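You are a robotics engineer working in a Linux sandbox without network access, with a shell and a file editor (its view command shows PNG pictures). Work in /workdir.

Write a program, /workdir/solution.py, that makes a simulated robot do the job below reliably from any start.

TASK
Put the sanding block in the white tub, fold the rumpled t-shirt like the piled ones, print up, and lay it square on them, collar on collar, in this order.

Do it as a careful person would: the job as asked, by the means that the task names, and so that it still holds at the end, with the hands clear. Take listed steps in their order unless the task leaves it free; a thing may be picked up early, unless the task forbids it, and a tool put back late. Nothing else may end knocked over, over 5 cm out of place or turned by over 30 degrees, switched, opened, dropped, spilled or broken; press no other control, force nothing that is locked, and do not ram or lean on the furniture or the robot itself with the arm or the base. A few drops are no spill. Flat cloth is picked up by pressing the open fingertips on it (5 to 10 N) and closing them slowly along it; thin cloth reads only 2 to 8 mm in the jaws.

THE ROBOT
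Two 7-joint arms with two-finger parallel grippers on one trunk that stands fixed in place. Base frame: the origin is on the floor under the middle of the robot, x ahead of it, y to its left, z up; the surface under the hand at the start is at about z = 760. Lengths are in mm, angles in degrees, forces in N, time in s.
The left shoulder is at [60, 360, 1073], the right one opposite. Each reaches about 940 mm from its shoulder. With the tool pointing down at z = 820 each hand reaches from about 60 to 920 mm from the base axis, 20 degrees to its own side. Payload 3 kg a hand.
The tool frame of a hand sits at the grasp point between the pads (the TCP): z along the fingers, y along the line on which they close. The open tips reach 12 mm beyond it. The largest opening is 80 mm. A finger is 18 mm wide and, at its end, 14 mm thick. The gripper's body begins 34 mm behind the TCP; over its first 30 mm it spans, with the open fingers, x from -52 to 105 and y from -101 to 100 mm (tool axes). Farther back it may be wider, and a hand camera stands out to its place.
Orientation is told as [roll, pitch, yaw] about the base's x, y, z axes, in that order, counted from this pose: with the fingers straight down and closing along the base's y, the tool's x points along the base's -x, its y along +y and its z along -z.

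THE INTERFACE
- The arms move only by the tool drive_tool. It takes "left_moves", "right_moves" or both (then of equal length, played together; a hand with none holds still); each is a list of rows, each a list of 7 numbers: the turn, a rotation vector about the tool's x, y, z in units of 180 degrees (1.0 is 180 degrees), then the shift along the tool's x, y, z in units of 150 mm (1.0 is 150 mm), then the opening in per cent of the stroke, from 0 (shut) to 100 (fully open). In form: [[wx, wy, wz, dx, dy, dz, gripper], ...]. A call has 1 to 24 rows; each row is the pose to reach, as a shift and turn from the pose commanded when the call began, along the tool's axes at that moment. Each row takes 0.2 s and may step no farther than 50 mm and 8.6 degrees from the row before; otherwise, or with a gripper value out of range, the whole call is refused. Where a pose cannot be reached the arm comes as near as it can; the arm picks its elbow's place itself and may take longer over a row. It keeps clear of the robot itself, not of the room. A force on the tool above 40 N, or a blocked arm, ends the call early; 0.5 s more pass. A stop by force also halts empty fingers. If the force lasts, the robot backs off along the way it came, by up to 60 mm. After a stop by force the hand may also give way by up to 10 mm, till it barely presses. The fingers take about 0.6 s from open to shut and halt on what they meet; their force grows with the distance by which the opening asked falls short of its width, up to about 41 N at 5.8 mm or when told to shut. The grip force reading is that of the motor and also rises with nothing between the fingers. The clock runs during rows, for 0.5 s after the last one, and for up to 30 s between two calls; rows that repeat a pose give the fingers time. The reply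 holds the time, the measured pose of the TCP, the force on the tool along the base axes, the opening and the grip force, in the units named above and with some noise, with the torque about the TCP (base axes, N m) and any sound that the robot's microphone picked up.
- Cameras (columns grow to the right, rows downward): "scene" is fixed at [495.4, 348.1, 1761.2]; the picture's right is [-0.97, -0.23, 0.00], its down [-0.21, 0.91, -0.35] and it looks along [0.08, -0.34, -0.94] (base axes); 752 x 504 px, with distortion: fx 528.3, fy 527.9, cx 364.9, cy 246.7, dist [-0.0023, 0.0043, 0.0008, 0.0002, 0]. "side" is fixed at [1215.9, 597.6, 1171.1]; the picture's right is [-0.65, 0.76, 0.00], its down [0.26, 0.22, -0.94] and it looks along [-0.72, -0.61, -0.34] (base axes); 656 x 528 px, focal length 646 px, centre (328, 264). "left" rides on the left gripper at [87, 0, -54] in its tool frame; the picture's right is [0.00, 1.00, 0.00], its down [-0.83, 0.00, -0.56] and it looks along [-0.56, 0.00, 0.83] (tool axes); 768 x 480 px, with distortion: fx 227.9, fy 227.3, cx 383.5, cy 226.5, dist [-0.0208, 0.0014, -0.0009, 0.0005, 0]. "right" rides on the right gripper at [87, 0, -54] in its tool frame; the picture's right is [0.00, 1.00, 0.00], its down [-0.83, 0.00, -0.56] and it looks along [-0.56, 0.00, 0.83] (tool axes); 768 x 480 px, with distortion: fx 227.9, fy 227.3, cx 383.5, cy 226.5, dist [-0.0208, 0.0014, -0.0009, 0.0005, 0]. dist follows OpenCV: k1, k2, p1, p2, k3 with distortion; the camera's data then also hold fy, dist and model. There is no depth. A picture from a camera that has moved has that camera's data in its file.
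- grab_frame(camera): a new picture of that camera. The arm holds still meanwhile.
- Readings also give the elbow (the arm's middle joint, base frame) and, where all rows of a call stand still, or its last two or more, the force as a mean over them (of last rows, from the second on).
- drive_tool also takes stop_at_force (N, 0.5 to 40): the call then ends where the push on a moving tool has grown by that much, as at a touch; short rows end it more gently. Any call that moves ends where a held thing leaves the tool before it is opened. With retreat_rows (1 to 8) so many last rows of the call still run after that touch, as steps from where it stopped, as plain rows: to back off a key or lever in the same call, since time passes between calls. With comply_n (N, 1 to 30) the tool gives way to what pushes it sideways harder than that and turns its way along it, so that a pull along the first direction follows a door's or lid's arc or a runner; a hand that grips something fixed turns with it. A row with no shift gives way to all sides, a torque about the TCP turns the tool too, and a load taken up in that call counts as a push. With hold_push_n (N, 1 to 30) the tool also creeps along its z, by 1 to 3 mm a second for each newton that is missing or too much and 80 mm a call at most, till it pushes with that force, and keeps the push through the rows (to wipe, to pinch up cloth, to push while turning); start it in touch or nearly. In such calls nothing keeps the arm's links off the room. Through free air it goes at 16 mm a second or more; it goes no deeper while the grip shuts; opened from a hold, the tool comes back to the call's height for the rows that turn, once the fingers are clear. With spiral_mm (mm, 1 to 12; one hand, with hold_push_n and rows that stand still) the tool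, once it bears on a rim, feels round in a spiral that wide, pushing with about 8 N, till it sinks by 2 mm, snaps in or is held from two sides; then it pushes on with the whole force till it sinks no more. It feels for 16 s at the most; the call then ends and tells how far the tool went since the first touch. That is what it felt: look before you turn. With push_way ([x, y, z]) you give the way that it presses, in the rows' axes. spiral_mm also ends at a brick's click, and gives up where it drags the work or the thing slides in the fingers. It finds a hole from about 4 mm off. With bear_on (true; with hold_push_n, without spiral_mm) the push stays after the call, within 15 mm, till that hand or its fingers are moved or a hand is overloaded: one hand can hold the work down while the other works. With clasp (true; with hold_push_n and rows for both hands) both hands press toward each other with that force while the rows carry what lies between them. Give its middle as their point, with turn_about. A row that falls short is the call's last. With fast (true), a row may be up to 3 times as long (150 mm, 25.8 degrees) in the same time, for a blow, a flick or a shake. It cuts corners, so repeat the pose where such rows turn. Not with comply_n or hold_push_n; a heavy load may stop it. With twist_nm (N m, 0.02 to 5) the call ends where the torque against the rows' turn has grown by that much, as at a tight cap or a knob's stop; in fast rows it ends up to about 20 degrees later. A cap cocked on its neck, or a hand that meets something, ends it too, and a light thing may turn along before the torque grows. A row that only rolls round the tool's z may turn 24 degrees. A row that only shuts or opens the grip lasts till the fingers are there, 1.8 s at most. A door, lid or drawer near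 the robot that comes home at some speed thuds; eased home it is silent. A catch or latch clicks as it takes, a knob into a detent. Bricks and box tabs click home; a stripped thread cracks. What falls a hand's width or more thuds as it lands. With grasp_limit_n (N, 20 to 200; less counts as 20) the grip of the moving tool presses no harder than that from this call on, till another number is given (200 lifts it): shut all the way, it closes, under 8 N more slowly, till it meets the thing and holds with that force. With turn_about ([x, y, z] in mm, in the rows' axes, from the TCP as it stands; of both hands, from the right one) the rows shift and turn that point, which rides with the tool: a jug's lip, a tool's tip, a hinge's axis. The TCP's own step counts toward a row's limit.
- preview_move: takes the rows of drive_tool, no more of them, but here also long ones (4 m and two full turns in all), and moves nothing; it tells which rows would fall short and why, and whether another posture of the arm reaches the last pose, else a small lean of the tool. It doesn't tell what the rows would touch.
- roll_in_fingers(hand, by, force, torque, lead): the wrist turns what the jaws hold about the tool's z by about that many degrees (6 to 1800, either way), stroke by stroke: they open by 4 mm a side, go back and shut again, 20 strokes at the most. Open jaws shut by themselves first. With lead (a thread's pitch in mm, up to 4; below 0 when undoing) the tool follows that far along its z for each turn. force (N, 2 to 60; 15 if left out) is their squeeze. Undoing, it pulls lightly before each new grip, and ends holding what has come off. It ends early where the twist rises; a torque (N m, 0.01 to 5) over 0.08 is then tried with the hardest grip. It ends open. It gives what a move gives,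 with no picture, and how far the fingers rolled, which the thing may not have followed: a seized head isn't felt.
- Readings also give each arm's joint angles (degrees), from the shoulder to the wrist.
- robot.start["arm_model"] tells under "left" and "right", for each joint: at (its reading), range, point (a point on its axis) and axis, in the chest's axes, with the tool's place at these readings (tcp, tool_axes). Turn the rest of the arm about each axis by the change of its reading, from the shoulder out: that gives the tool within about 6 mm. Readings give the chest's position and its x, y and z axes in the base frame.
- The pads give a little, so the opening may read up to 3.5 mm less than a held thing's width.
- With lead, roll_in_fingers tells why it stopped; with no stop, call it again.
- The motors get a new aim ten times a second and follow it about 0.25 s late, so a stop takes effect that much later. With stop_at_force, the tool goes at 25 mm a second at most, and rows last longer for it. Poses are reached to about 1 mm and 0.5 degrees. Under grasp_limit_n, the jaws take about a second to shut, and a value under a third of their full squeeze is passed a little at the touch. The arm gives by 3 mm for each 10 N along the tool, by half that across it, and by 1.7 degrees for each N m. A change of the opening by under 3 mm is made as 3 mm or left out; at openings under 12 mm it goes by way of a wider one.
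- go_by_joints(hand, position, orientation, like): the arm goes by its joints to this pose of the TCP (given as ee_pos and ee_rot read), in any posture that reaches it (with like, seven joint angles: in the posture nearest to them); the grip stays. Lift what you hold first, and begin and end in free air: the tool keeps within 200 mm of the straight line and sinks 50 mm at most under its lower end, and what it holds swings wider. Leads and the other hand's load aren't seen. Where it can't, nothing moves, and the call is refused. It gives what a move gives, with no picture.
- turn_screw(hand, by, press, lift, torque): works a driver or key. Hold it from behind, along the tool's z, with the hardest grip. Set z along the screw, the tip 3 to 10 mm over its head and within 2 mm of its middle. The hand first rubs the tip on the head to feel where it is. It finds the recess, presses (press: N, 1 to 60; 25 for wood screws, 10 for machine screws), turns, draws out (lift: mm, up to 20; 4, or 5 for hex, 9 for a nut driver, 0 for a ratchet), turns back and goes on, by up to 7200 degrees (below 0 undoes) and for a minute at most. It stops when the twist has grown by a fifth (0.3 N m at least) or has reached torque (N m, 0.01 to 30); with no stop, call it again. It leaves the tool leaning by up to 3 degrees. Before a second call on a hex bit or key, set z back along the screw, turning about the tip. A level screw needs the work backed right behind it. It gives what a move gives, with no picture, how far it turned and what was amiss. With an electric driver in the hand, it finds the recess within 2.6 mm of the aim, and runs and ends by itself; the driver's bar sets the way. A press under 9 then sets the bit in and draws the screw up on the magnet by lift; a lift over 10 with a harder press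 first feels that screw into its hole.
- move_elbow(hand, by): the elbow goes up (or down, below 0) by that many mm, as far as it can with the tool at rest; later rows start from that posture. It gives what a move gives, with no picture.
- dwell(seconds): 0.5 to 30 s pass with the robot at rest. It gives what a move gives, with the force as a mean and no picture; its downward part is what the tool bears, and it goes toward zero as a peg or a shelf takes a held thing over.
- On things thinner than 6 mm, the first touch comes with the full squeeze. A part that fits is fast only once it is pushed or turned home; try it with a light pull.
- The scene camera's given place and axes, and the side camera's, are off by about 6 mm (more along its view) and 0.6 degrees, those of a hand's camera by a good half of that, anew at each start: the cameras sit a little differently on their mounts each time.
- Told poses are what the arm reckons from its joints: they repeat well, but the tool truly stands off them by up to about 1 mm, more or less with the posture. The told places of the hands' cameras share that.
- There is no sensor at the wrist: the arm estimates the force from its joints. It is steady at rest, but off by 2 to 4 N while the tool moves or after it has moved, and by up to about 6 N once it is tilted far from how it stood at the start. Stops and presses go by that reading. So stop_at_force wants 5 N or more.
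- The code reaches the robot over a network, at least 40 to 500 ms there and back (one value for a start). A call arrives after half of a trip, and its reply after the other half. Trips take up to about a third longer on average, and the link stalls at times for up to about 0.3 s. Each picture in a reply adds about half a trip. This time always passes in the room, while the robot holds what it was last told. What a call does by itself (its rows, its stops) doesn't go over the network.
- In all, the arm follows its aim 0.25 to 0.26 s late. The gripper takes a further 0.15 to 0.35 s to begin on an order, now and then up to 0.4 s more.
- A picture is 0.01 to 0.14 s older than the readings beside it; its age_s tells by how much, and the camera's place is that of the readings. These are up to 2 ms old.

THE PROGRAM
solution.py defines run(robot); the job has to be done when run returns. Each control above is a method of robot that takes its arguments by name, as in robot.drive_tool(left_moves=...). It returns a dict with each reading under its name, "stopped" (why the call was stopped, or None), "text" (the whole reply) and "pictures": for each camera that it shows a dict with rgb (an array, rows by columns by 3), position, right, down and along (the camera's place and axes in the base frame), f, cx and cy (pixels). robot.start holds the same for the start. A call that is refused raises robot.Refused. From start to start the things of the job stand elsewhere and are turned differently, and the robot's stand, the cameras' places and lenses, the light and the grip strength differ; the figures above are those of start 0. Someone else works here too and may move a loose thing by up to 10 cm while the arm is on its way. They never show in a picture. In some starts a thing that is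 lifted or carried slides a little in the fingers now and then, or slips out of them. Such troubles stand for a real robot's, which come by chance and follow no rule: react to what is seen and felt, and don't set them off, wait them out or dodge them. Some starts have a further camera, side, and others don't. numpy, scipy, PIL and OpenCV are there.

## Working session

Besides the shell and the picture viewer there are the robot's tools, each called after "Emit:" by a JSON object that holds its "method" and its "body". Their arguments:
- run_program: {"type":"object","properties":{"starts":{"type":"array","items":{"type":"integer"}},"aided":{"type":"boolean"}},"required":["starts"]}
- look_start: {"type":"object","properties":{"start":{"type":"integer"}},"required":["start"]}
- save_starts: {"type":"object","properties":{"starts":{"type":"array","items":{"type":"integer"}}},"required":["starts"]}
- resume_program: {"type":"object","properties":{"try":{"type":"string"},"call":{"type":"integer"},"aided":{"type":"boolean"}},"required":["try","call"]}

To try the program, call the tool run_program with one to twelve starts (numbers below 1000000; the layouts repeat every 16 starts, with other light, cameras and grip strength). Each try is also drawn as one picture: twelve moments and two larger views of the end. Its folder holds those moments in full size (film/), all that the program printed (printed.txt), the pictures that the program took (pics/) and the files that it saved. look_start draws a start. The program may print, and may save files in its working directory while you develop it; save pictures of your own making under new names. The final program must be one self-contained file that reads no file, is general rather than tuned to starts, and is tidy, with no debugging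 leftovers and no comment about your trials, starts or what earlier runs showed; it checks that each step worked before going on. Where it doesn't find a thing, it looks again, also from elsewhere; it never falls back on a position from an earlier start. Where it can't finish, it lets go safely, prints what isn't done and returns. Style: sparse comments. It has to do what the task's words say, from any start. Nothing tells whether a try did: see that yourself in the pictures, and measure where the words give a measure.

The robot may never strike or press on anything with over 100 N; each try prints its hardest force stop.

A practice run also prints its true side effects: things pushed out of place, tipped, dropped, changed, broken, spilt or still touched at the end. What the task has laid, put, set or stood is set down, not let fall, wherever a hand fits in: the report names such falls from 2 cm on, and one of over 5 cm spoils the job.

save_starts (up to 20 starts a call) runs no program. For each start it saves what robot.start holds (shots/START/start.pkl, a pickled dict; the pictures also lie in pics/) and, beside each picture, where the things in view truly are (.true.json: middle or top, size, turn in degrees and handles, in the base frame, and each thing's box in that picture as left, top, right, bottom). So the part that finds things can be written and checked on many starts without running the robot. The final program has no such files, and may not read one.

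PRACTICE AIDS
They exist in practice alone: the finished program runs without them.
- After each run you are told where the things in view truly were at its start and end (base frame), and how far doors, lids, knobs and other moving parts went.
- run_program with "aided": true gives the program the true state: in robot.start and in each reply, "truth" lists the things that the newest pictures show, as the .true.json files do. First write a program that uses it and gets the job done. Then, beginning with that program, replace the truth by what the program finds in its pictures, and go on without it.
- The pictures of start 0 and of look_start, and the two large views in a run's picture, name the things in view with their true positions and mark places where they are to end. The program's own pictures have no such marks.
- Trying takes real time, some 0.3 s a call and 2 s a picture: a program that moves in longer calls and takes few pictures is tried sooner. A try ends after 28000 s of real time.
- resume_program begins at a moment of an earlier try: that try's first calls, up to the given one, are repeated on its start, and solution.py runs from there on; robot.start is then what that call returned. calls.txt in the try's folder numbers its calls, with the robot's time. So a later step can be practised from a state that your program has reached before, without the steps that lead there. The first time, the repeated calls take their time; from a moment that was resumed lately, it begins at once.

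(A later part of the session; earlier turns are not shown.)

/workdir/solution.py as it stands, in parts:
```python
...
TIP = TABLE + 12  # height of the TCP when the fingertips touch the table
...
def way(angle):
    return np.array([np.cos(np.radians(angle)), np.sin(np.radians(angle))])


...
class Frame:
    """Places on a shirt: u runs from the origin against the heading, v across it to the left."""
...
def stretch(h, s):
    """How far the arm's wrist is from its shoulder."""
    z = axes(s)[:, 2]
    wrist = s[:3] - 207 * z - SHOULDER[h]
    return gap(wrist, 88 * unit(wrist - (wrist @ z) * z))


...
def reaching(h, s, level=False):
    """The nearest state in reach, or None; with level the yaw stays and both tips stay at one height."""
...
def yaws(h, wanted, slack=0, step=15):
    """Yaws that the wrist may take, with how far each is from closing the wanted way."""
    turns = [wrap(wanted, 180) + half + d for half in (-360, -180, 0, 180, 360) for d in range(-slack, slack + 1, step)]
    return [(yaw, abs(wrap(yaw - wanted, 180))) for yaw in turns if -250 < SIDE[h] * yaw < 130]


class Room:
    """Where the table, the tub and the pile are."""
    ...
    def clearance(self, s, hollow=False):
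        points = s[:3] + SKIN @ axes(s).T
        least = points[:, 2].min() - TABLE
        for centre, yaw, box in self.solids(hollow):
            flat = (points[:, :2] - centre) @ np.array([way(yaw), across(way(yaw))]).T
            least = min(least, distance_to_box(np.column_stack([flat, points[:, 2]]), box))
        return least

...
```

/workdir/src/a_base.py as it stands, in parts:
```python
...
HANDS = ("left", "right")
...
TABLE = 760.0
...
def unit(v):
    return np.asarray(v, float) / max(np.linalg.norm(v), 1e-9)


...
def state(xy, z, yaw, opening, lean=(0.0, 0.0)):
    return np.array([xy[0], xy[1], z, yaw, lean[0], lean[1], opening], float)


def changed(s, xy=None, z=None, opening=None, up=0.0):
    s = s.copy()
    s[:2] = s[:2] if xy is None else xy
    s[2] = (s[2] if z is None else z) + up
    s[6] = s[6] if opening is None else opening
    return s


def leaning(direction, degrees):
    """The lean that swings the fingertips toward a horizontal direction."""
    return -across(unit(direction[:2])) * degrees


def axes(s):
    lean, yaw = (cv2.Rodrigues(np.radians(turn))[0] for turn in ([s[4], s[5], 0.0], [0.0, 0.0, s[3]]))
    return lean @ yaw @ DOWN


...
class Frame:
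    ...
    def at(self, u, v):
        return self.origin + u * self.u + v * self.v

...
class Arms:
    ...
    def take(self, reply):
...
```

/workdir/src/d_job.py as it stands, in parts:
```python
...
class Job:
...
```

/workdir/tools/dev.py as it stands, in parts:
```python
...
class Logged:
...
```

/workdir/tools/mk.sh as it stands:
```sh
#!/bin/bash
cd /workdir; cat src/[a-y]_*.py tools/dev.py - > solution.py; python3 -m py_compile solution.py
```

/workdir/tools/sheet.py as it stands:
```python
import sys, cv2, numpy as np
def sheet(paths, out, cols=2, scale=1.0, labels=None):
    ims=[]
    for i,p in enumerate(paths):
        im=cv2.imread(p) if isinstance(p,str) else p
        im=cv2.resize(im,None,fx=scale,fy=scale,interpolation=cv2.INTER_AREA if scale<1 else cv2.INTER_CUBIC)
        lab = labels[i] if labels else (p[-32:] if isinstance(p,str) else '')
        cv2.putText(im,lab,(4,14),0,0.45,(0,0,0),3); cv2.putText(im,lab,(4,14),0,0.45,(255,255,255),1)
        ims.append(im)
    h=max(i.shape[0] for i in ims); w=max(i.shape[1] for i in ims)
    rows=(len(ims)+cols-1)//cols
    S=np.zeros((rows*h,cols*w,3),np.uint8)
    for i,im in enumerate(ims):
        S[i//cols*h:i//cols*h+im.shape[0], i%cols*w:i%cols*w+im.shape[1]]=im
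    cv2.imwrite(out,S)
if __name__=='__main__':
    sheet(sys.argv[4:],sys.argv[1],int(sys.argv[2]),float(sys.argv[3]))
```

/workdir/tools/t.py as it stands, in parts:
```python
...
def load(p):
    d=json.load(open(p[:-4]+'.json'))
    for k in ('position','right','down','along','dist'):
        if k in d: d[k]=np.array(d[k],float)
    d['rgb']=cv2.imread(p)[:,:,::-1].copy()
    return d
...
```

Emit:
{"method": "run_program", "body": {"starts": [9,11], "aided": true}}

```text
start 9: the program ran to its end; ended at 112 s after 86 calls; force stops 0; side effects: none; picture: runs/031_start9/film.png
truly, at the start (base frame, mm): sanding block middle [620.0, -261.0, 774.0], turned -91.0 degrees; shirt tub top [758.0, 199.0, 764.0], turned -89.0 degrees; yellow t-shirt middle [433.0, -14.0, 792.0], its own corners (two of the hem, then the upper outer ends) [[354.0, -15.0, 761.0], [427.0, -10.0, 761.0], [479.0, -114.0, 761.0], [382.0, 65.0, 761.0]], the middle of its top edge [516.0, -40.0, 765.0], 20% lying open; folded yellow t-shirt middle [474.0, 224.0, 800.0], turned -88.0 degrees; white tub middle [758.0, 199.0, 800.0], turned -89.0 degrees; folded yellow t-shirt middle [473.0, 216.0, 779.0], turned -90.0 degrees; shirt pile board middle [472.0, 219.0, 764.0], turned -89.0 degrees; paint cup middle [770.0, 400.0, 790.0], turned -90.0 degrees; bead jar lid middle [920.0, 410.0, 847.0], turned -90.0 degrees; glue bowl middle [770.0, 515.0, 780.0], turned -90.0 degrees; bead jar middle [920.0, 410.0, 805.0], turned -90.0 degrees; drying box door middle [851.0, -276.0, 887.0], turned to 0.0 degrees (shut 0.0, open 110.0)
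truly, at the end (base frame, mm): sanding block middle [620.0, -261.0, 774.0], turned -91.0 degrees; shirt tub top [758.0, 199.0, 764.0], turned -89.0 degrees; yellow t-shirt middle [433.0, -14.0, 792.0], its own corners (two of the hem, then the upper outer ends) [[354.0, -15.0, 761.0], [427.0, -10.0, 761.0], [479.0, -114.0, 761.0], [382.0, 65.0, 761.0]], the middle of its top edge [516.0, -40.0, 765.0], 20% lying open; drying box door middle [851.0, -276.0, 887.0], turned to 0.0 degrees (shut 0.0, open 110.0); drying box knob middle [844.0, -454.0, 840.0], turned to -35.0 degrees (shut -35.0, open 35.0); drying box plug middle [770.0, -648.0, 920.0], turned 180.0 degrees; drying box cord middle [821.0, -590.0, 791.0]
truly, parts that move: drying box door turns from 0 (shut) to 110 (open) degrees: 0 at the start, 0 to 0 on the way, 0 at the end; drying box knob turns from -35 (shut) to 35 (open) degrees: -35 at the start, -35 to -35 on the way, -35 at the end
{'stopped': None, 'text': 'right hand would fall short: row 2 (row 2: joint 7 at its end (1 is at the shoulder); short by 658.0 mm and 0.0 degrees; no clear posture reaches the last pose from here)', 'right hand would fall short': 'row 2 (row 2: joint 7 at its end (1 is at the shoulder); short by 658.0 mm and 0.0 degrees; no clear posture reaches the last pose from here)', 'truth': [{'name': 'sanding block', 'centre': [620.0, -261.0, 774.0], 'size': [85.0, 55.0, 29.0], 'yaw': -91.0, 'tilt': 0, 'foot_top_z': [760.0, 789.0]}, {'name': 'shirt tub', 'top': [758.0, 199.0, 764.0], 'size': [294.0, 224.0], 'yaw': -89.0}, {'name': 'yellow t-shirt', 'centre': [433.0, -14.0, 792.0], 'corners': [[530.0, -62.0, 762.0], [366.0, 88.0, 763.0], [335.0, 41.0, 763.0], [476.0, -134.0, 768.0]], 'top_z': 871.0, 'own_corners': [[354.0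, -15.0, 761.0], [427.0, -10.0, 761.0], [479.0, -114.0, 761.0], [382.0, 65.0, 761.0]], 'lies_open': 0.2, 'neck': [516.0, -40.0, 765.0]}, {'name': 'drying box door', 'centre': [851.0, -276.0, 887.0], 'handles': [[810.0, -386.0, 887.0]], 'moves': 'turns', 'axis': [0.0, 0.0, -1.0], 'pivot': [846.0, -132.0, 776.0], 'now': 0.0, 'shut_open': [0.0, 110.0]}, {'name': 'drying box knob', 'centre': [844.0, -454.0, 840.0], 'handles': [[840.0, -454.0, 840.0]], 'moves': 'turns', 'axis': [1.0, 0.0, 0.0], 'pivot': [860.0, -454.0, 840.0], 'now': -35.0, 'shut_open': [-35.0, 35.0]}, {'name': 'drying box plug', 'centre': [770.0, -648.0, 920.0], 'size': [36.0, 40.0, 43.0], 'yaw': 180.0, 'tilt': 90, 'foot_top_z': [900.0, 940.0]}, {'name': 'drying box cord', 'centre': [821.0, -590.0, 791.0], 'corners': [[920.0, -501.0, 800.0], [920.0, -501.0, 800.0], [762.0, -634.0, 798.0], [767.0, -637.0, 848.0]], 'top_z': 890.0}]}

start 11: the program ran to its end; ended at 130 s after 110 calls; force stops 0; side effects: none; picture: runs/031_start11/film.png
truly, at the start (base frame, mm): sanding block middle [571.0, -339.0, 774.0], turned -101.0 degrees; shirt tub top [745.0, 205.0, 764.0], turned -90.0 degrees; yellow t-shirt middle [420.0, -117.0, 792.0], its own corners (two of the hem, then the upper outer ends) [[340.0, -117.0, 761.0], [413.0, -113.0, 761.0], [463.0, -218.0, 761.0], [369.0, -37.0, 761.0]], the middle of its top edge [502.0, -144.0, 765.0], 20% lying open; folded yellow t-shirt middle [464.0, 281.0, 800.0], turned -91.0 degrees; folded yellow t-shirt middle [462.0, 272.0, 779.0], turned -93.0 degrees; shirt pile board middle [462.0, 276.0, 764.0], turned -92.0 degrees; white tub middle [745.0, 205.0, 800.0], turned -90.0 degrees; drying box plug middle [770.0, -648.0,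 920.0], turned -180.0 degrees; drying box door middle [851.0, -276.0, 887.0], turned to 0.0 degrees (shut 0.0, open 110.0); drying box knob middle [844.0, -454.0, 840.0], turned to -35.0 degrees (shut -35.0, open 35.0)
truly, at the end (base frame, mm): sanding block middle [571.0, -339.0, 774.0], turned -101.0 degrees; shirt tub top [745.0, 205.0, 764.0], turned -90.0 degrees; yellow t-shirt middle [420.0, -117.0, 792.0], its own corners (two of the hem, then the upper outer ends) [[340.0, -117.0, 761.0], [413.0, -113.0, 761.0], [463.0, -218.0, 761.0], [369.0, -37.0, 761.0]], the middle of its top edge [502.0, -144.0, 765.0], 20% lying open; folded yellow t-shirt middle [464.0, 281.0, 800.0], turned -91.0 degrees
truly, parts that move: drying box door turns from 0 (shut) to 110 (open) degrees: 0 at the start, 0 to 0 on the way, 0 at the end; drying box knob turns from -35 (shut) to 35 (open) degrees: -35 at the start, -35 to -35 on the way, -35 at the end
{'stopped': None, 'text': 'right hand would fall short: row 2 (row 2: joint 7 at its end (1 is at the shoulder); short by 626.0 mm and 0.0 degrees; no clear posture reaches the last pose from here)', 'right hand would fall short': 'row 2 (row 2: joint 7 at its end (1 is at the shoulder); short by 626.0 mm and 0.0 degrees; no clear posture reaches the last pose from here)', 'truth': [{'name': 'sanding block', 'centre': [571.0, -339.0, 774.0], 'size': [85.0, 55.0, 29.0], 'yaw': -101.0, 'tilt': 0, 'foot_top_z': [760.0, 789.0]}, {'name': 'shirt tub', 'top': [745.0, 205.0, 764.0], 'size': [294.0, 224.0], 'yaw': -90.0}, {'name': 'yellow t-shirt', 'centre': [420.0, -117.0, 792.0], 'corners': [[516.0, -166.0, 762.0], [355.0, -14.0, 763.0], [322.0, -60.0, 763.0], [460.0, -237.0, 768.0]], 'top_z': 871.0, 'own_corners': [[340.0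, -117.0, 761.0], [413.0, -113.0, 761.0], [463.0, -218.0, 761.0], [369.0, -37.0, 761.0]], 'lies_open': 0.2, 'neck': [502.0, -144.0, 765.0]}, {'name': 'folded yellow t-shirt', 'centre': [464.0, 281.0, 800.0], 'size': [189.0, 229.0, 21.0], 'yaw': -91.0, 'tilt': 0, 'foot_top_z': [790.0, 811.0]}]}
```

```bash
cd /workdir; cat >> tools/u.py <<'EOF'

def loadlog(d):
    import pickle
    out=[]
    with open(d+'/log.pkl','rb') as f:
        while True:
            try: out.append(pickle.load(f))
            except EOFError: return out
EOF
cat > /tmp/a.py <<'EOF'
import pickle, numpy as np
def loadlog(d):
    out=[]
    with open(d+'/log.pkl','rb') as f:
        while True:
            try: out.append(pickle.load(f))
            except EOFError: return out
np.set_printoptions(suppress=True,linewidth=200)
L=loadlog('runs/031_start9')
for n,kw,r in L[:86:2]:
    if 'right_ee_pos' in r: print(np.round(r['right_ee_pos']).astype(int),np.round(r['right_ee_rot']).astype(int),np.round(r['right_joint angles']).astype(int),np.round(r['right_elbow']).astype(int))
EOF
python3 /tmp/a.py
```

```text
[ 472 -273 1127] [0 0 0] [  6 -24   5 135   2  69  10] [   3 -360 1395]
[ 486 -243 1085] [ 2 -1 14] [ 10 -20   4 138   4  60  -2] [  31 -359 1398]
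[ 518 -182  998] [ 5 -8 41] [ 17  -6   3 139  12  42 -30] [ 105 -342 1396]
[ 536 -143  961] [ 7 -9 40] [ 19   2   4 136  16  36 -29] [ 147 -324 1386]
[ 538 -127  972] [10 -2 11] [ 20   3   4 131  14  42   3] [ 152 -320 1384]
[ 540 -112  981] [  8   6 -16] [ 22   5   3 127  13  48  33] [ 158 -316 1381]
[542 -97 992] [  2  10 -45] [ 23   6   3 123  13  53  64] [ 166 -310 1378]
[ 544  -81 1002] [ -6  10 -74] [ 25   8   2 118  12  58  94] [ 173 -303 1374]
[ 468  -76 1082] [  0   5 -45] [ 28  -8   5 126   7  63  75] [  87 -337 1398]
[ 393  -71 1159] [  0  -1 -16] [ 33 -22   8 129   2  72  55] [  18 -374 1397]
[ 369  -82 1187] [ -2  -1 -14] [ 34 -25   7 127   1  80  55] [   3 -386 1394]
[ 400 -108 1165] [ -6   2 -41] [ 28 -21   7 125   3  82  74] [  24 -367 1398]
[ 423 -127 1148] [-11   2 -60] [ 24 -16   7 123   4  84  89] [  48 -355 1399]
[ 450 -256 1202] [ -2   4 -33] [ 23 -26  -8 124  -2  86  49] [   7 -395 1393]
[ 463 -185 1160] [-2  4 -3] [ 30 -18  -6 124  -2  79  28] [  45 -378 1399]
[ 478 -114 1120] [-2  5 26] [ 35 -10  -4 121  -2  74   6] [  87 -348 1398]
[ 491  -41 1078] [-1  8 56] [ 38   2  -1 114  -4  71 -16] [ 133 -303 1386]
[ 474  -98 1105] [-5  1 64] [ 36 -12  -2 128  -6  63 -27] [  73 -354 1399]
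[ 442 -161 1113] [-8 -5 81] [ 40 -28 -11 143  -7  56 -47] [  10 -422 1390]
[ 414 -140 1052] [ -4 -10 108] [ 49 -26 -20 149   0  50 -77] [  35 -431 1391]
[ 394 -125 1008] [ -6 -16 129] [  58  -24  -28  152    8   45 -102] [  61 -431 1392]
[466   8 936] [  3  -3 149] [  65   13  -23  124    9   48 -114] [ 151 -243 1364]
[484 -42 952] [  8   0 153] [  64   10  -27  124    2   54 -117] [ 150 -260 1370]
[ 483 -206 1017] [ 13   1 152] [  59  -10  -35  134  -15   64 -119] [ 108 -373 1396]
[ 481 -330 1065] [ 16   2 151] [  50  -20  -37  135  -26   74 -125] [  67 -429 1392]
[ 465 -273 1064] [  8   8 123] [ 49 -22 -30 139 -22  69 -91] [  55 -429 1392]
[ 452 -216 1064] [ 0  8 93] [ 47 -22 -22 141 -18  64 -58] [  49 -418 1394]
[ 436 -159 1062] [-6  2 64] [ 47 -22 -15 142 -14  58 -24] [  45 -407 1396]
[ 421 -103 1063] [-5 -6 35] [ 44 -21  -7 143 -10  52   9] [  42 -391 1398]
[ 406  -46 1062] [  2 -12   5] [ 42 -18   2 143  -8  45  43] [  43 -371 1399]
[ 390   12 1062] [ 12 -12 -25] [ 38 -15  11 141  -8  39  79] [  48 -349 1399]
[ 397   22 1071] [ 11 -11 -25] [ 38 -13  12 137  -7  42  78] [  56 -342 1399]
[ 425  -13 1090] [ 1 -9  3] [ 39 -12   6 131  -5  54  44] [  66 -345 1399]
[ 452  -48 1109] [-4 -1 32] [ 39 -10   1 124  -4  66  10] [  81 -341 1398]
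[ 480  -84 1128] [-1  8 59] [ 38  -6  -3 115  -5  77 -23] [ 103 -332 1396]
[ 509 -119 1147] [ 9 13 88] [ 36   0  -5 105  -6  89 -55] [ 131 -318 1389]
[ 467  -87 1107] [ 2 11 58] [ 37  -5  -2 117  -3  79 -22] [ 107 -329 1395]
[ 425  -56 1066] [-1  7 29] [ 38  -8   2 127   1  68  10] [  89 -335 1397]
[ 384  -22 1025] [-1  4 -1] [ 44  -9   2 135   3  57  44] [  83 -335 1398]
[341  10 983] [  2   4 -29] [ 45  -8   7 142   7  45  76] [  81 -325 1397]
[310  34 952] [  4   6 -48] [ 46  -5  11 146  10  35  97] [  85 -312 1395]
[ 397 -118  940] [  2  -1 -51] [ 33 -11   2 154   0  35  87] [  75 -346 1399]
[ 483 -268  926] [  2  -7 -54] [ 20  -7  -7 152 -13  31  78] [ 105 -354 1396]
```

```bash
cd /workdir; cat > tools/kin.py <<'EOF'
import pickle, numpy as np, cv2
from scipy.spatial.transform import Rotation as R
np.set_printoptions(suppress=True,linewidth=200)
DOWN=np.diag([-1.,1,-1])
def loadlog(d):
    out=[]
    with open(d+'/log.pkl','rb') as f:
        while True:
            try: out.append(pickle.load(f))
            except EOFError: return out
class Arm:
    def __init__(s,m):
        s.q0=np.radians(m['at']); s.ax=np.array(m['axis']); s.ax/=np.linalg.norm(s.ax,axis=1)[:,None]; s.pt=np.array(m['point'])+[0,0,1073.]; s.tcp=np.array(m['tcp'])+[0,0,1073.]
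        s.T=R.from_matrix(np.array(m['tool_axes']).T).as_matrix(); s.rng=np.radians(m['range'])
    def fk(s,q):
        Rm=np.eye(3); t=np.zeros(3); A=[];P=[]
        for i in range(7):
            A.append(Rm@s.ax[i]); P.append(Rm@s.pt[i]+t)
            r=cv2.Rodrigues(s.ax[i]*(q[i]-s.q0[i]))[0]
            t=t+Rm@(s.pt[i]-r@s.pt[i]); Rm=Rm@r
        p=Rm@s.tcp+t; A=np.array(A);P=np.array(P)
        return p,Rm@s.T,A,P
    def jac(s,q):
        p,T,A,P=s.fk(q)
        return np.vstack([np.cross(A,p-P).T/1000,A.T]),p,T
    def step(s,q,p1,T1,W=np.ones(7)):
        for _ in range(3):
            J,p,T=s.jac(q)
            e=np.r_[(p1-p)/1000,R.from_matrix(T1@T.T).as_rotvec()]
            q=q+W*(J.T@np.linalg.solve((J*W)@J.T+1e-7*np.eye(6),e))
        return q
    def to(s,q,q1,n=6,W=np.ones(7)):
        p0,T0,_,_=s.fk(q); p1,T1,_,_=s.fk(q1); w=R.from_matrix(T1@T0.T).as_rotvec()
        for k in range(1,n+1): q=s.step(q,p0+(p1-p0)*k/n,R.from_rotvec(w*k/n).as_matrix()@T0,W)
        return q
    def null(s,q):
        n=np.linalg.svd(s.jac(q)[0])[2][-1]
        return n*np.sign(n[0]-n[2])
EOF
cat > /tmp/a.py <<'EOF'
exec(open('tools/kin.py').read())
rows=[]
for d in ('runs/031_start9','runs/031_start11'):
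    L=loadlog(d); a=Arm(L[0][2]['arm_model']['right']); home=np.radians(L[0][2]['right_joint angles'])
    Q=[np.radians(r['right_joint angles']) for n,kw,r in L if 'right_ee_pos' in r]
    q=Q[0]
    for i,(q0,q1) in enumerate(zip(Q,Q[1:])):
        qq=a.to(q0,q1); n=a.null(q1); q=a.to(q,q1)
        rows.append((np.degrees((q1-qq)@n),*np.degrees(n*q0),*n))
        if i%6==0: print(np.degrees(q1).round(), 'resid %.2f'%rows[-1][0], 'n',n.round(2),'drift',np.degrees((q1-q)@n).round(1), 'home %.1f'%np.degrees((home-q0)@n))
rows=np.array(rows)
c,res,_,_=np.linalg.lstsq(rows[:,1:],rows[:,0],rcond=None)
print(c.round(4),np.std(rows[:,0]),np.std(rows[:,0]-rows[:,1:]@c))
EOF
python3 /tmp/a.py
```

```text
[  6. -24.   5. 135.   2.  69.  10.] resid 0.02 n [ 0.7   0.02 -0.62  0.   -0.27 -0.01  0.24] drift 0.0 home 0.0
[ 20.   3.   4. 133.  15.  40. -14.] resid -0.11 n [ 0.7  -0.   -0.71 -0.    0.06  0.01 -0.04] drift -0.2 home -11.5
[ 24.   7.   2. 121.  12.  55.  79.] resid -0.19 n [ 0.69 -0.   -0.71 -0.    0.1   0.02 -0.07] drift -1.1 home -9.9
[ 38. -27.   7. 128.  -1.  78.  45.] resid 1.99 n [ 0.72  0.04 -0.58 -0.   -0.28  0.    0.26] drift -0.1 home -28.9
[ 22. -22.   1. 125.   2.  84.  68.] resid -0.56 n [ 0.73  0.   -0.62  0.   -0.21 -0.01  0.21] drift -2.1 home -27.2
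[ 37.  -4.  -2. 118.  -3.  72.  -5.] resid -0.34 n [ 0.71 -0.   -0.7  -0.   -0.05  0.    0.04] drift -1.7 home -26.6
[ 44. -27. -16. 146.  -3.  54. -62.] resid -0.35 n [ 0.64 -0.08 -0.6  -0.   -0.37  0.02  0.29] drift -0.5 home -17.9
[  66.   21.  -24.  115.   10.   52. -117.] resid 2.72 n [ 0.63  0.1  -0.66 -0.01  0.33  0.04 -0.22] drift -0.5 home -87.9
[  50.  -21.  -35.  137.  -24.   72. -108.] resid 1.62 n [ 0.69 -0.17 -0.61 -0.02 -0.25  0.11  0.22] drift -0.6 home -33.4
[ 46. -22. -11. 143. -12.  55.  -8.] resid -0.46 n [ 0.67 -0.05 -0.64 -0.01 -0.29  0.05  0.23] drift -0.6 home -35.9
[ 36. -13.  16. 140.  -9.  36.  98.] resid -0.40 n [ 0.67  0.04 -0.67 -0.01 -0.26  0.02  0.19] drift -3.4 home -32.2
[ 38.  -8.  -1. 120.  -5.  72.  -6.] resid -0.32 n [ 0.72 -0.   -0.68 -0.   -0.1   0.01  0.08] drift -5.1 home -26.6
[ 38.  -6.  -0. 122.  -1.  74.  -5.] resid -0.34 n [ 0.72 -0.   -0.69 -0.   -0.07  0.    0.06] drift -7.0 home -25.3
[ 45.  -6.  10. 145.   9.  38.  92.] resid -0.48 n [ 0.7   0.01 -0.7   0.   -0.12 -0.01  0.09] drift -1.4 home -30.7
[ 16.  -4.  -9. 150. -16.  30.  76.] resid -0.36 n [ 0.7  -0.01 -0.71 -0.01 -0.1   0.01  0.07] drift -4.8 home -22.8
[ -5. -10.  -1. 124.  -0.  66.  -6.] resid 0.00 n [ 0.72 -0.   -0.68 -0.   -0.13  0.    0.1 ] drift 0.0 home 0.0
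[ 11.   9.  18. 130.  23.  48.  51.] resid 0.11 n [ 0.69 -0.03 -0.7  -0.01  0.14  0.04 -0.1 ] drift 0.7 home 5.8
[ 11.  -2.  21. 127.   5.  54. -17.] resid 0.09 n [ 0.71  0.01 -0.7   0.   -0.04 -0.    0.03] drift 1.1 home 3.4
[ 14. -12.  22. 126.  -2.  60. -37.] resid 0.06 n [ 0.71  0.06 -0.67 -0.   -0.17  0.01  0.13] drift 1.6 home 5.9
[  8. -29.  34. 134.  16.  67.  45.] resid 0.15 n [ 0.66  0.21 -0.54  0.02 -0.36 -0.09  0.3 ] drift 0.4 home 4.7
[  4. -20.  13. 149.   4.  63.  -2.] resid 0.24 n [ 0.67  0.05 -0.67  0.   -0.24 -0.02  0.2 ] drift 1.8 home 3.8
[ 18.  24.  15. 111.   8.  46.  43.] resid 0.14 n [ 0.61 -0.06 -0.65 -0.01  0.37  0.03 -0.24] drift 2.3 home 6.4
[ 12.  10.  24. 115.   4.  53. -14.] resid 0.09 n [ 0.68 -0.05 -0.71 -0.    0.17  0.01 -0.12] drift 3.0 home 5.2
[  9.  -8.  25. 124.   8.  64. -66.] resid 0.18 n [ 0.71  0.05 -0.68  0.   -0.12 -0.01  0.09] drift 3.7 home 13.6
[ -4. -20.  27. 147.  19.  52.  -0.] resid 0.35 n [ 0.66  0.11 -0.64  0.02 -0.29 -0.08  0.23] drift 1.5 home 21.1
[-15. -41.  32. 170.  28.  55.  63.] resid 0.43 n [ 0.5   0.19 -0.58  0.04 -0.46 -0.18  0.35] drift 0.9 home 14.4
[-18. -22.  39. 148.  16.  51.  43.] resid -2.56 n [ 0.61  0.19 -0.61  0.02 -0.37 -0.08  0.28] drift -0.3 home 21.6
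[ 17. -36.  34. 154.  19.  54. -15.] resid -1.52 n [ 0.56  0.21 -0.54  0.03 -0.46 -0.12  0.36] drift -0.1 home 19.8
[-11.  -2.  16. 133.   7.  60.  14.] resid 0.41 n [ 0.71  0.01 -0.71  0.   -0.02 -0.    0.02] drift 2.3 home 15.3
[ 16. -36.  38. 146.  17.  66.  24.] resid 0.30 n [ 0.6   0.26 -0.51  0.03 -0.41 -0.12  0.36] drift 1.4 home 10.3
[ 19. -15.  18. 135.   0.  57. -67.] resid 0.23 n [ 0.7   0.06 -0.66 -0.   -0.22 -0.    0.17] drift 0.9 home 6.1
[ 19.  -8.  11. 130.  -1.  54. -93.] resid 0.07 n [ 0.71  0.02 -0.69 -0.   -0.12  0.    0.09] drift 1.1 home -1.1
[ 13. -19.  20. 147.   9.  48. -10.] resid 0.16 n [ 0.65  0.08 -0.65  0.01 -0.3  -0.03  0.23] drift 1.8 home 5.2
[  5. -32.  35. 161.  27.  47.  62.] resid 0.10 n [ 0.54  0.19 -0.58  0.04 -0.45 -0.15  0.33] drift 0.3 home 3.8
[  -0.0044    0.1336   -0.007     2.2995   -0.3041   -0.3814   -0.0129    8.2294    0.3526    8.2738 -446.2547   -3.856    11.7618   -5.9634] 0.9749216336779357 0.932076547528539
```

```bash
cd /workdir; cat > /tmp/a.py <<'EOF'
exec(open('tools/kin.py').read())
exec(open('src/a_base.py').read())
s=pickle.load(open('shots/13/start.pkl','rb'))
A={h:Arm(s['arm_model'][h]) for h in HANDS}
def go(h,q,st,n=20):
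    a=A[h]; p0,T0,_,_=a.fk(q); T1=axes(st); w=R.from_matrix(T1@T0.T).as_rotvec()
    for k in range(1,n+1): q=a.step(q,p0+(st[:3]-p0)*k/n,R.from_rotvec(w*k/n).as_matrix()@T0)
    return q
def balls(h,q):
    p,T,ax,P=A[h].fk(q)
    fore=unit(P[4]-P[3]); a5=ax[4]*np.sign(ax[4]@fore); z=T[:,2]
    B=[(P[0]+(P[2]-P[0])*t,62) for t in (0.4,0.7)]
    B+=[(P[3]+ax[3]*d,58) for d in (-58,0,58)]
    B+=[(P[4]-a5*d,58) for d in (320,260,210)]
    B+=[(P[4]-a5*d+ax[5]*80,35) for d in (200,150,100,50)]
    B+=[(P[4]+ax[5]*d,52) for d in (0,75)]
    B+=[(p-z*d,50) for d in (130,180,230,260)]
    return np.array([b[0] for b in B]),np.array([b[1] for b in B])
def dist(ql,qr):
    a,ra=balls('left',ql); b,rb=balls('right',qr)
    D=np.linalg.norm(a[:,None]-b,axis=2)-ra[:,None]-rb
    return D.min().round(),np.unravel_index(D.argmin(),D.shape)
def swivel(h,q,deg):
    a=A[h]; p,T,_,_=a.fk(q)
    for _ in range(abs(deg)): q=a.step(q+np.sign(deg)*np.radians(1)*a.null(q),p,T)
    return q
ql=np.radians([27.8, 50.7, 41.7, 77.7, -34.5, 64.4, 75.0])
print(A['left'].fk(ql)[0])
q0={h:A[h].q0 for h in HANDS}
qr=go('right',q0['right'],state((788,-229),911,0.7,0)); print(np.degrees(qr).round(),dist(ql,qr))
for zl,zr in ((910,910),(842,842),(780,780),(842,910),(830,800)):
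  for sw in (0,-30,30):
    for lean in (0,15):
      l=go('left',ql,state((460,-269),zl,1,0,leaning((0,-1),lean))); r=swivel('right',go('right',qr,state((788,-229),zr,0.7,0)),sw)
      print(zl,zr,sw,lean,dist(l,r),A['right'].fk(r)[3][3].round())
print('start0')
for z in (910,842,776):
  l=go('left',ql,state((438,-328),z,0,0)); r=go('right',qr,state((765,-301),z,0,0)); print(z,dist(l,r))
print('hang')
for st in (state((340,-250),1240,0,0),state((300,-380),1080,0,0),state((300,-300),1080,0,0),state((300,-300),1080,150,0),state((400,-250),1240,0,0),state((393,-342),1200,0,0),state((340,-250),1240,90,0)):
  r=go('right',q0['right'],changed(st*[1,1,1,0.5,1,1,1])); r=go('right',r,st)
  for sw in (0,-20,20):
    b,rb=balls('right',swivel('right',r,sw)); print(st[:4],sw,np.degrees(r).round(),(b[:,1]-rb).min().round())
EOF
python3 /tmp/a.py; sed -n 1,40p runs/030_start13/printed.txt | grep -A22 SHORT | grep -i right
```

```text
[ 459.08340211 -253.97502534  914.85775606]
[ 8. 44.  2. 76. -2. 59. 10.] (np.float64(-22.0), (np.int64(17), np.int64(7)))
910 910 0 0 (np.float64(-23.0), (np.int64(17), np.int64(7))) [ 336. -316. 1242.]
910 910 0 15 (np.float64(-3.0), (np.int64(17), np.int64(8))) [ 336. -316. 1242.]
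910 910 -30 0 (np.float64(-9.0), (np.int64(17), np.int64(8))) [ 343. -356. 1235.]
910 910 -30 15 (np.float64(-1.0), (np.int64(17), np.int64(8))) [ 343. -356. 1235.]
910 910 30 0 (np.float64(-27.0), (np.int64(17), np.int64(6))) [ 329. -275. 1238.]
910 910 30 15 (np.float64(-14.0), (np.int64(17), np.int64(7))) [ 329. -275. 1238.]
842 842 0 0 (np.float64(-2.0), (np.int64(17), np.int64(7))) [ 351. -313. 1213.]
842 842 0 15 (np.float64(18.0), (np.int64(17), np.int64(8))) [ 351. -313. 1213.]
842 842 -30 0 (np.float64(9.0), (np.int64(17), np.int64(8))) [ 358. -355. 1206.]
842 842 -30 15 (np.float64(18.0), (np.int64(17), np.int64(8))) [ 358. -355. 1206.]
842 842 30 0 (np.float64(-5.0), (np.int64(17), np.int64(7))) [ 343. -271. 1209.]
842 842 30 15 (np.float64(4.0), (np.int64(17), np.int64(7))) [ 343. -271. 1209.]
780 780 0 0 (np.float64(14.0), (np.int64(17), np.int64(7))) [ 365. -310. 1179.]
780 780 0 15 (np.float64(33.0), (np.int64(17), np.int64(8))) [ 365. -310. 1179.]
780 780 -30 0 (np.float64(23.0), (np.int64(17), np.int64(8))) [ 371. -353. 1171.]
780 780 -30 15 (np.float64(31.0), (np.int64(17), np.int64(8))) [ 371. -353. 1171.]
780 780 30 0 (np.float64(11.0), (np.int64(17), np.int64(7))) [ 357. -268. 1174.]
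780 780 30 15 (np.float64(18.0), (np.int64(17), np.int64(7))) [ 357. -268. 1174.]
842 910 0 0 (np.float64(31.0), (np.int64(17), np.int64(7))) [ 336. -316. 1242.]
842 910 0 15 (np.float64(53.0), (np.int64(17), np.int64(8))) [ 336. -316. 1242.]
842 910 -30 0 (np.float64(38.0), (np.int64(17), np.int64(7))) [ 343. -356. 1235.]
842 910 -30 15 (np.float64(53.0), (np.int64(17), np.int64(9))) [ 343. -356. 1235.]
842 910 30 0 (np.float64(27.0), (np.int64(17), np.int64(7))) [ 329. -275. 1238.]
842 910 30 15 (np.float64(39.0), (np.int64(17), np.int64(7))) [ 329. -275. 1238.]
830 800 0 0 (np.float64(-11.0), (np.int64(17), np.int64(6))) [ 361. -311. 1191.]
830 800 0 15 (np.float64(8.0), (np.int64(17), np.int64(8))) [ 361. -311. 1191.]
830 800 -30 0 (np.float64(1.0), (np.int64(17), np.int64(8))) [ 367. -354. 1183.]
830 800 -30 15 (np.float64(9.0), (np.int64(17), np.int64(8))) [ 367. -354. 1183.]
830 800 30 0 (np.float64(-15.0), (np.int64(17), np.int64(6))) [ 352. -269. 1186.]
830 800 30 15 (np.float64(-5.0), (np.int64(17), np.int64(7))) [ 352. -269. 1186.]
start0
910 (np.float64(-11.0), (np.int64(17), np.int64(7)))
842 (np.float64(13.0), (np.int64(17), np.int64(7)))
776 (np.float64(32.0), (np.int64(17), np.int64(7)))
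hang
[ 340. -250. 1240.    0.] 0 [ 14. -46.   5. 134.   3.  92.  17.] -507.0
[ 340. -250. 1240.    0.] -20 [ 14. -46.   5. 134.   3.  92.  17.] -453.0
[ 340. -250. 1240.    0.] 20 [ 14. -46.   5. 134.   3.  92.  17.] -556.0
[ 300. -380. 1080.    0.] 0 [  2. -62.  -6. 165.  -5.  77.   1.] -494.0
[ 300. -380. 1080.    0.] -20 [  2. -62.  -6. 165.  -5.  77.   1.] -431.0
[ 300. -380. 1080.    0.] 20 [  2. -62.  -6. 165.  -5.  77.   1.] -556.0
[ 300. -300. 1080.    0.] 0 [ 12. -60.   2. 164.   2.  76.  12.] -519.0
[ 300. -300. 1080.    0.] -20 [ 12. -60.   2. 164.   2.  76.  12.] -458.0
[ 300. -300. 1080.    0.] 20 [ 12. -60.   2. 164.   2.  76.  12.] -577.0
[ 300. -300. 1080.  150.] 0 [  40.  -64.  -22.  164.  -20.   80. -116.] -650.0
[ 300. -300. 1080.  150.] -20 [  40.  -64.  -22.  164.  -20.   80. -116.] -600.0
[ 300. -300. 1080.  150.] 20 [  40.  -64.  -22.  164.  -20.   80. -116.] -694.0
[ 400. -250. 1240.    0.] 0 [ 12. -36.   4. 128.   2.  88.  15.] -493.0
[ 400. -250. 1240.    0.] -20 [ 12. -36.   4. 128.   2.  88.  15.] -449.0
[ 400. -250. 1240.    0.] 20 [ 12. -36.   4. 128.   2.  88.  15.] -534.0
[ 393. -342. 1200.    0.] 0 [  7. -41.  -3. 137.  -2.  84.   5.] -496.0
[ 393. -342. 1200.    0.] -20 [  7. -41.  -3. 137.  -2.  84.   5.] -446.0
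[ 393. -342. 1200.    0.] 20 [  7. -41.  -3. 137.  -2.  84.   5.] -545.0
[ 340. -250. 1240.   90.] 0 [ 33. -46.  -7. 134.  -5.  92. -62.] -570.0
[ 340. -250. 1240.   90.] -20 [ 33. -46.  -7. 134.  -5.  92. -62.] -522.0
[ 340. -250. 1240.   90.] 20 [ 33. -46.  -7. 134.  -5.  92. -62.] -612.0
right_ee_pos: [788.2, -229.0, 910.7]
right_ee_rot: [0.1, 0.0, 0.7]
right_contact_force: [-1.6, -0.9, 0.5]
right_wrist_torque: [0.14, -0.17, 0.15]
right_width: 25.8
```

```bash
cd /workdir; cat > src/c_arm.py <<'EOF'


# The arms' joints, followed the way the robot moves them, to foresee where elbows and forearms go.

RADII = np.array([62] * 2 + [58] * 6 + [35] * 4 + [52] * 2 + [50] * 4)


class Linkage:
    def __init__(self, start, h):
        model, chest = start["arm_model"][h], np.array(start["chest position"])
        self.home = np.radians(model["at"])
        self.limits = np.radians(model["range"])
        self.axis = np.array([unit(a) for a in model["axis"]])
        self.point, self.tcp = np.array(model["point"]) + chest, np.array(model["tcp"]) + chest
        self.tool = Rotation.from_matrix(np.transpose(model["tool_axes"])).as_matrix()

    def pose(self, q):
        """The TCP, the tool's axes, and each joint's axis and a point on it."""
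        turn, shift, axis, point = np.eye(3), np.zeros(3), [], []
        for a, p, angle in zip(self.axis, self.point, q - self.home):
            axis.append(turn @ a)
            point.append(turn @ p + shift)
            turn = turn @ cv2.Rodrigues(a * angle)[0]
            shift = point[-1] - turn @ p
        return turn @ self.tcp + shift, turn @ self.tool, np.array(axis), np.array(point)

    def follow(self, q, s, drift=0.0):
        """The joints after a short step to a state, with a drift that leaves the tool at rest."""
        goal = axes(s)
        for _ in range(2):
            tcp, tool, axis, point = self.pose(q)
            jacobian = np.vstack([np.cross(axis, tcp - point).T / 1000, axis.T])
            error = np.r_[(s[:3] - tcp) / 1000, cv2.Rodrigues(goal @ tool.T)[0][:, 0]]
            q = q + drift + jacobian.T @ np.linalg.solve(jacobian @ jacobian.T + 1e-5 * np.eye(6), error - jacobian @ (drift + 0 * q))
            drift = 0.0
        return q

    def swivelled(self, q, s, degrees):
        """The joints with the elbow swung inward by about that much."""
        for _ in range(abs(degrees) // 5):
            q = self.follow(q, s, np.radians([-3.5, 0, 3.5, 0, 0, 0, 0]) * np.sign(degrees))
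        return q

    def balls(self, q):
        """Centres of the balls, of the RADII, that cover the arm down to the hand."""
        tcp, tool, axis, point = self.pose(q)
        shoulder, upper, elbow, wrist = point[[0, 2, 3, 4]]
        fore = axis[4] * np.sign(axis[4] @ (wrist - elbow))
        return np.array([shoulder + (upper - shoulder) * t for t in (0.4, 0.7)]
                        + [elbow + axis[3] * d for d in (-58, 0, 58)]
                        + [wrist - fore * d for d in (320, 260, 210)]
                        + [wrist - fore * d + axis[5] * 80 for d in (200, 150, 100, 50)]
                        + [wrist + axis[5] * d for d in (0, 75)]
                        + [tcp - tool[:, 2] * d for d in (130, 180, 230, 260)])
EOF
tools/mk.sh <<'EOF'


def run(robot):
    robot = Logged(robot)
    job = Job(robot)
    arms = job.arms
    link = Linkage(robot.start, "right")
    job.follow({"left": state((400, 500), TABLE + 420, 0, 80), "right": state((380, -280), TABLE + 320, 0, 80)})
    h = "right"
    for deg in (30, -30):
        q = np.radians(arms.last["right_joint angles"])
        like = np.degrees(link.swivelled(q, arms.at[h], deg))
        t0 = arms.last["time"]
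        r = robot.go_by_joints(hand=h, position=arms.last["right_ee_pos"], orientation=arms.last["right_ee_rot"], like=like.tolist())
        arms.take(r)
        print(np.degrees(q).round(), like.round(), r["right_joint angles"], r["right_elbow"], r["right_ee_pos"], r["time"] - t0, r["stopped"])
        for k in range(5):
            job.follow({h: state((380, -280), TABLE + 200, 0, 80)}, {h: state((380, -280), TABLE + 320, 0, 80)}, step=(45 if deg > 0 else 15))
            print(arms.last["time"], arms.last["right_joint angles"])
    r = robot.move_elbow(hand=h, by=-30); print(r["right_joint angles"], r["right_elbow"], r["time"])
    r = robot.move_elbow(hand=h, by=60); print(r["right_joint angles"], r["right_elbow"], r["time"])
    r = robot.move_elbow(hand=h, by=-30); print(r["right_joint angles"], r["right_elbow"], r["time"])
EOF
```

```text
(no output)
```

Emit:
{"method": "run_program", "body": {"starts": [9], "aided": true}}

```text
start 9: the program ran to its end; ended at 42 s after 16 calls; force stops 0; side effects: none; picture: runs/032_start9/film.png
truly, at the start (base frame, mm): sanding block middle [620.0, -261.0, 774.0], turned -91.0 degrees; shirt tub top [758.0, 199.0, 764.0], turned -89.0 degrees; yellow t-shirt middle [433.0, -14.0, 792.0], its own corners (two of the hem, then the upper outer ends) [[354.0, -15.0, 761.0], [427.0, -10.0, 761.0], [479.0, -114.0, 761.0], [382.0, 65.0, 761.0]], the middle of its top edge [516.0, -40.0, 765.0], 20% lying open; folded yellow t-shirt middle [474.0, 224.0, 800.0], turned -88.0 degrees; white tub middle [758.0, 199.0, 800.0], turned -89.0 degrees; folded yellow t-shirt middle [473.0, 216.0, 779.0], turned -90.0 degrees; shirt pile board middle [472.0, 219.0, 764.0], turned -89.0 degrees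; paint cup middle [770.0, 400.0, 790.0], turned -90.0 degrees; bead jar lid middle [920.0, 410.0, 847.0], turned -90.0 degrees; glue bowl middle [770.0, 515.0, 780.0], turned -90.0 degrees; bead jar middle [920.0, 410.0, 805.0], turned -90.0 degrees; drying box door middle [851.0, -276.0, 887.0], turned to 0.0 degrees (shut 0.0, open 110.0)
truly, at the end (base frame, mm): sanding block middle [620.0, -261.0, 774.0], turned -91.0 degrees; shirt tub top [758.0, 199.0, 764.0], turned -89.0 degrees; yellow t-shirt middle [433.0, -14.0, 792.0], its own corners (two of the hem, then the upper outer ends) [[354.0, -15.0, 761.0], [427.0, -10.0, 761.0], [479.0, -114.0, 761.0], [382.0, 65.0, 761.0]], the middle of its top edge [516.0, -40.0, 765.0], 20% lying open
truly, parts that move: drying box door turns from 0 (shut) to 110 (open) degrees: 0 at the start, 0 to 0 on the way, 0 at the end
[  8. -41.   5. 154.   4.  66.  11.] [ -7. -43.  19. 154.  14.  68.   2.] [-6.6, -42.6, 18.5, 154.0, 13.5, 67.7, 2.1] [-91.9, -316.0, 1357.9] [380.1, -279.4, 1079.9] 1.5 None
6.0 [-6.5, -42.8, 18.4, 154.2, 13.4, 67.6, 2.1]
8.1 [-6.7, -42.8, 18.5, 154.1, 13.5, 67.6, 2.0]
10.2 [-6.6, -42.8, 18.5, 154.2, 13.5, 67.6, 2.0]
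12.2 [-6.7, -42.7, 18.5, 153.9, 13.4, 67.9, 2.1]
14.3 [-6.7, -42.8, 18.6, 154.1, 13.5, 67.8, 2.0]
[ -7. -43.  19. 154.  14.  68.   2.] [  9. -41.   5. 154.   3.  66.  11.] [8.1, -40.7, 5.4, 154.4, 3.8, 66.4, 10.7] [-83.0, -372.9, 1366.2] [379.6, -280.2, 1079.1] 1.5999999999999996 None
20.0 [8.0, -40.8, 5.4, 154.4, 3.8, 66.3, 10.6]
24.3 [8.0, -40.8, 5.5, 154.5, 3.9, 66.2, 10.7]
28.3 [7.9, -40.8, 5.5, 154.4, 3.9, 66.2, 10.5]
32.6 [7.8, -40.7, 5.6, 154.3, 4.0, 66.4, 10.5]
36.8 [7.8, -40.7, 5.6, 154.3, 4.0, 66.4, 10.5]
[-22.9, -47.9, 32.3, 153.1, 24.7, 71.8, -8.2] [-96.0, -246.0, 1336.0] 38.6
[-1.0, -41.6, 13.6, 154.1, 9.8, 67.1, 5.5] [-89.1, -337.9, 1363.1] 40.2
[-22.4, -47.7, 31.9, 153.1, 24.3, 71.7, -7.8] [-95.9, -249.1, 1338.0] 41.8
```

```bash
cd /workdir; ls runs | tr '\n' ' '; sed -n '/^def run/,$p' runs/025_start0/solution.py | head -60; cat runs/025_start0/printed.txt | cut -c1-300 | head -20; python3 tools/show.py 030 2>&1 | tail -3; cat tools/show.py
```

```text
002_start22 003_start0 004_start0 005_start0 006_start0 007_start0 008_start0 009_start0 010_start0 011_start0 012_start0 013_start0 014_start0 015_start0 015_start1 015_start2 015_start3 015_start4 015_start5 015_start6 015_start7 016_start0 017_start0 018_start24 018_start25 018_start26 018_start27 018_start28 018_start29 018_start30 018_start31 019_start0 019_start13 019_start15 019_start2 019_start5 019_start9 020_start0 021_start0 022_start0 023_start15 024_start0 025_start0 026_start0 027_start0 028_start0 030_start0 030_start13 030_start15 030_start2 030_start5 030_start9 031_start11 031_start9 032_start9 def run(robot):
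    job = dev_job(robot, 0)
    arms = job.arms
    goals = {"left": state((757, -133), TIP, -55, 36, leaning(way(-55), 20)), "right": state((757, -246), TIP, 110, 36, leaning(way(110), 4))}
    job.note(between_hands(*goals.values()), stretch("left", goals["left"]), job.room.clearance(goals["left"]))
    job.travel({h: changed(s, up=60) for h, s in goals.items()})
    job.pinch(goals)
    ends = {"left": state((385, -129), TABLE + 40, -70, 0, leaning((0, -1), 10)), "right": state((385, -251), TABLE + 40, 100, 0, leaning((0, 1), 6))}
    arcs = {h: arc(arms.at[h], ends[h], 170, 12) for h in HANDS}
    legs = [{h: arcs[h][k] for h in arcs} for k in range(12)]
    job.note([round(between_hands(*l.values())) for l in legs])
    arms.move(*legs[:6], step=25)
    side(robot)
    arms.move(*legs[6:], step=25)
    side(robot)
    arms.move({h: changed(e, opening=22) for h, e in ends.items()})
    arms.move({h: changed(e, xy=e[:2] - [20, 0], opening=22, up=5) for h, e in ends.items()}, {h: changed(e, xy=e[:2] - [30, 0], opening=22, up=50) for h, e in ends.items()}, step=15)
    view, outline = job.shirt(); side(robot)
    tshirt(job)
[175] 11.9 716.7 4.3
[188] pinched l [759, -136, 778, -55, -17, -11] f[-2, -2, 8] w4.3 r [758, -246, 776, 110, 4, 1] f[-2, 0, 7] w3.7
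[188] [9, 10, 11, 12, 13, 15, 16, 18, 19, 20, 20, 21]
{'centre': [446.0, -182.0, 776.0], 'corners': [[530.0, -260.0, 787.0], [535.0, -110.0, 779.0], [316.0, -118.0, 756.0], [328.0, -253.0, 785.0]], 'top_z': 814.0, 'own_corners': [[326.0, -149.0, 725.0], [323.0, -220.0, 741.0], [441.0, -221.0, 781.0], [475.0, -191.0, 783.0]], 'lies_open': 0.24, 'neck': 
# usage: show.py RUN [x0 x1 y0 y1 scale] : overhead orthos + side crops
exec(open('/workdir/tools/u.py').read())
d=runs(int(sys.argv[1]))[0]
a=[float(v) for v in sys.argv[2:]] or [310,810,-440,70,0.9]
ims=[];sd=[]
for f in sorted(glob.glob(d+'/pics/*.png')):
    n=os.path.basename(f)
    if n.startswith('000'): continue
    if 'side' in n or 'scene' in n:
        pic=loadpic(f); v=View.__new__(View); v.picture=pic; v.eye=pic['position']
        uv=v.project(np.array([[(a[0]+a[1])/2,(a[2]+a[3])/2,790.]]))[0].astype(int)
        im=cv2.copyMakeBorder(cv2.imread(f),200,200,200,200,0)[uv[1]+200-85:uv[1]+200+55,uv[0]+200-115:uv[0]+200+115]
        im=cv2.resize(im,None,fx=2,fy=2,interpolation=cv2.INTER_CUBIC); cv2.putText(im,n[:3],(5,15),0,.5,(0,0,255),1); sd.append(im)
    else:
        pic=loadpic(f)
        if pic['position'][2]<960: continue
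        im=ortho(pic,*a[:4],z=775,s=a[4]); cv2.putText(im,n[:5],(35,15),0,.5,(0,0,255),1); ims.append(im)
def rows(l,n):
    out=[]
    for i in range(0,len(l),n):
        r=np.hstack(l[i:i+n]); out.append(r)
    return out
R=rows(ims,4)+rows(sd,4); W=max(r.shape[1] for r in R)
cv2.imwrite('/workdir/view/a.png',np.vstack([np.pad(r,((0,0),(0,W-r.shape[1]),(0,0))) for r in R]))
```

```bash
cd /workdir; cat > /tmp/a.py <<'EOF'
exec(open('solution.py').read())
np.set_printoptions(suppress=True,linewidth=200)
room=Room((350,-572,904),(np.array([815,254.]),90),(np.array([508,334.]),-3))
f=Frame(np.array([790,-156.]),0)
for h,out in (('left',58),('right',-86)):
    for yaw,off in yaws(h,-90,45):
        s=reaching(h,state(f.at(12,out),TIP,yaw,36,leaning(f.u,4)),level=True)
        if s is not None: print(h,s.round(),round(stretch(h,s)),round(room.clearance(s),1))
# reach map for the left
for yaw in (-30,-45,-60,-75):
    for lean in (14,20):
        r=[]
        for y in (-160,-130,-100,-70,-40):
            x=max(x for x in range(600,900,2) if stretch('left',state((x,y),TIP+3,yaw,36,leaning(way(yaw),lean)))<710)
            r.append(x)
        print(yaw,lean,r,round(room.clearance(state((700,-100),TIP+3,yaw,36,leaning(way(yaw),lean))),1))
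EOF
python3 /tmp/a.py
```

```text
left [778. -98. 772. -75. -44.  -8.  36.] 703 -42.1
left [778. -98. 772. -60. -28. -12.  36.] 704 -14.3
left [778. -98. 772. -45. -20. -16.  36.] 704 -4.6
right [ 778. -242.  772.  -90.    0.    4.   36.] 660 -29.8
right [ 778. -242.  772.  -75.   -0.    4.   36.] 660 -34.9
right [ 778. -242.  772.  -60.   -0.    4.   36.] 660 -32.6
right [ 778. -242.  772.  -45.   -0.    4.   36.] 660 -23.3
right [ 778. -242.  772.   45.    0.    4.   36.] 660 -23.3
right [ 778. -242.  772.   60.    0.    4.   36.] 660 -32.6
right [ 778. -242.  772.   75.    0.    4.   36.] 660 -34.9
right [ 778. -242.  772.   90.    0.    4.   36.] 660 -29.8
right [ 778. -242.  772.  105.   -0.    4.   36.] 660 -34.9
right [ 778. -242.  772.  120.   -0.    4.   36.] 660 -32.6
right [ 778. -242.  772.  135.   -0.    4.   36.] 660 -23.3
-30 14 [712, 736, 756, 776, 792] 21.9
-30 20 [732, 754, 774, 794, 810] 10.0
-45 14 [712, 736, 756, 774, 790] 21.9
-45 20 [732, 754, 774, 792, 808] 10.0
-60 14 [710, 732, 752, 770, 786] 21.9
-60 20 [728, 748, 768, 784, 800] 10.0
-75 14 [702, 724, 744, 762, 778] 21.9
-75 20 [718, 738, 758, 774, 790] 10.0
```

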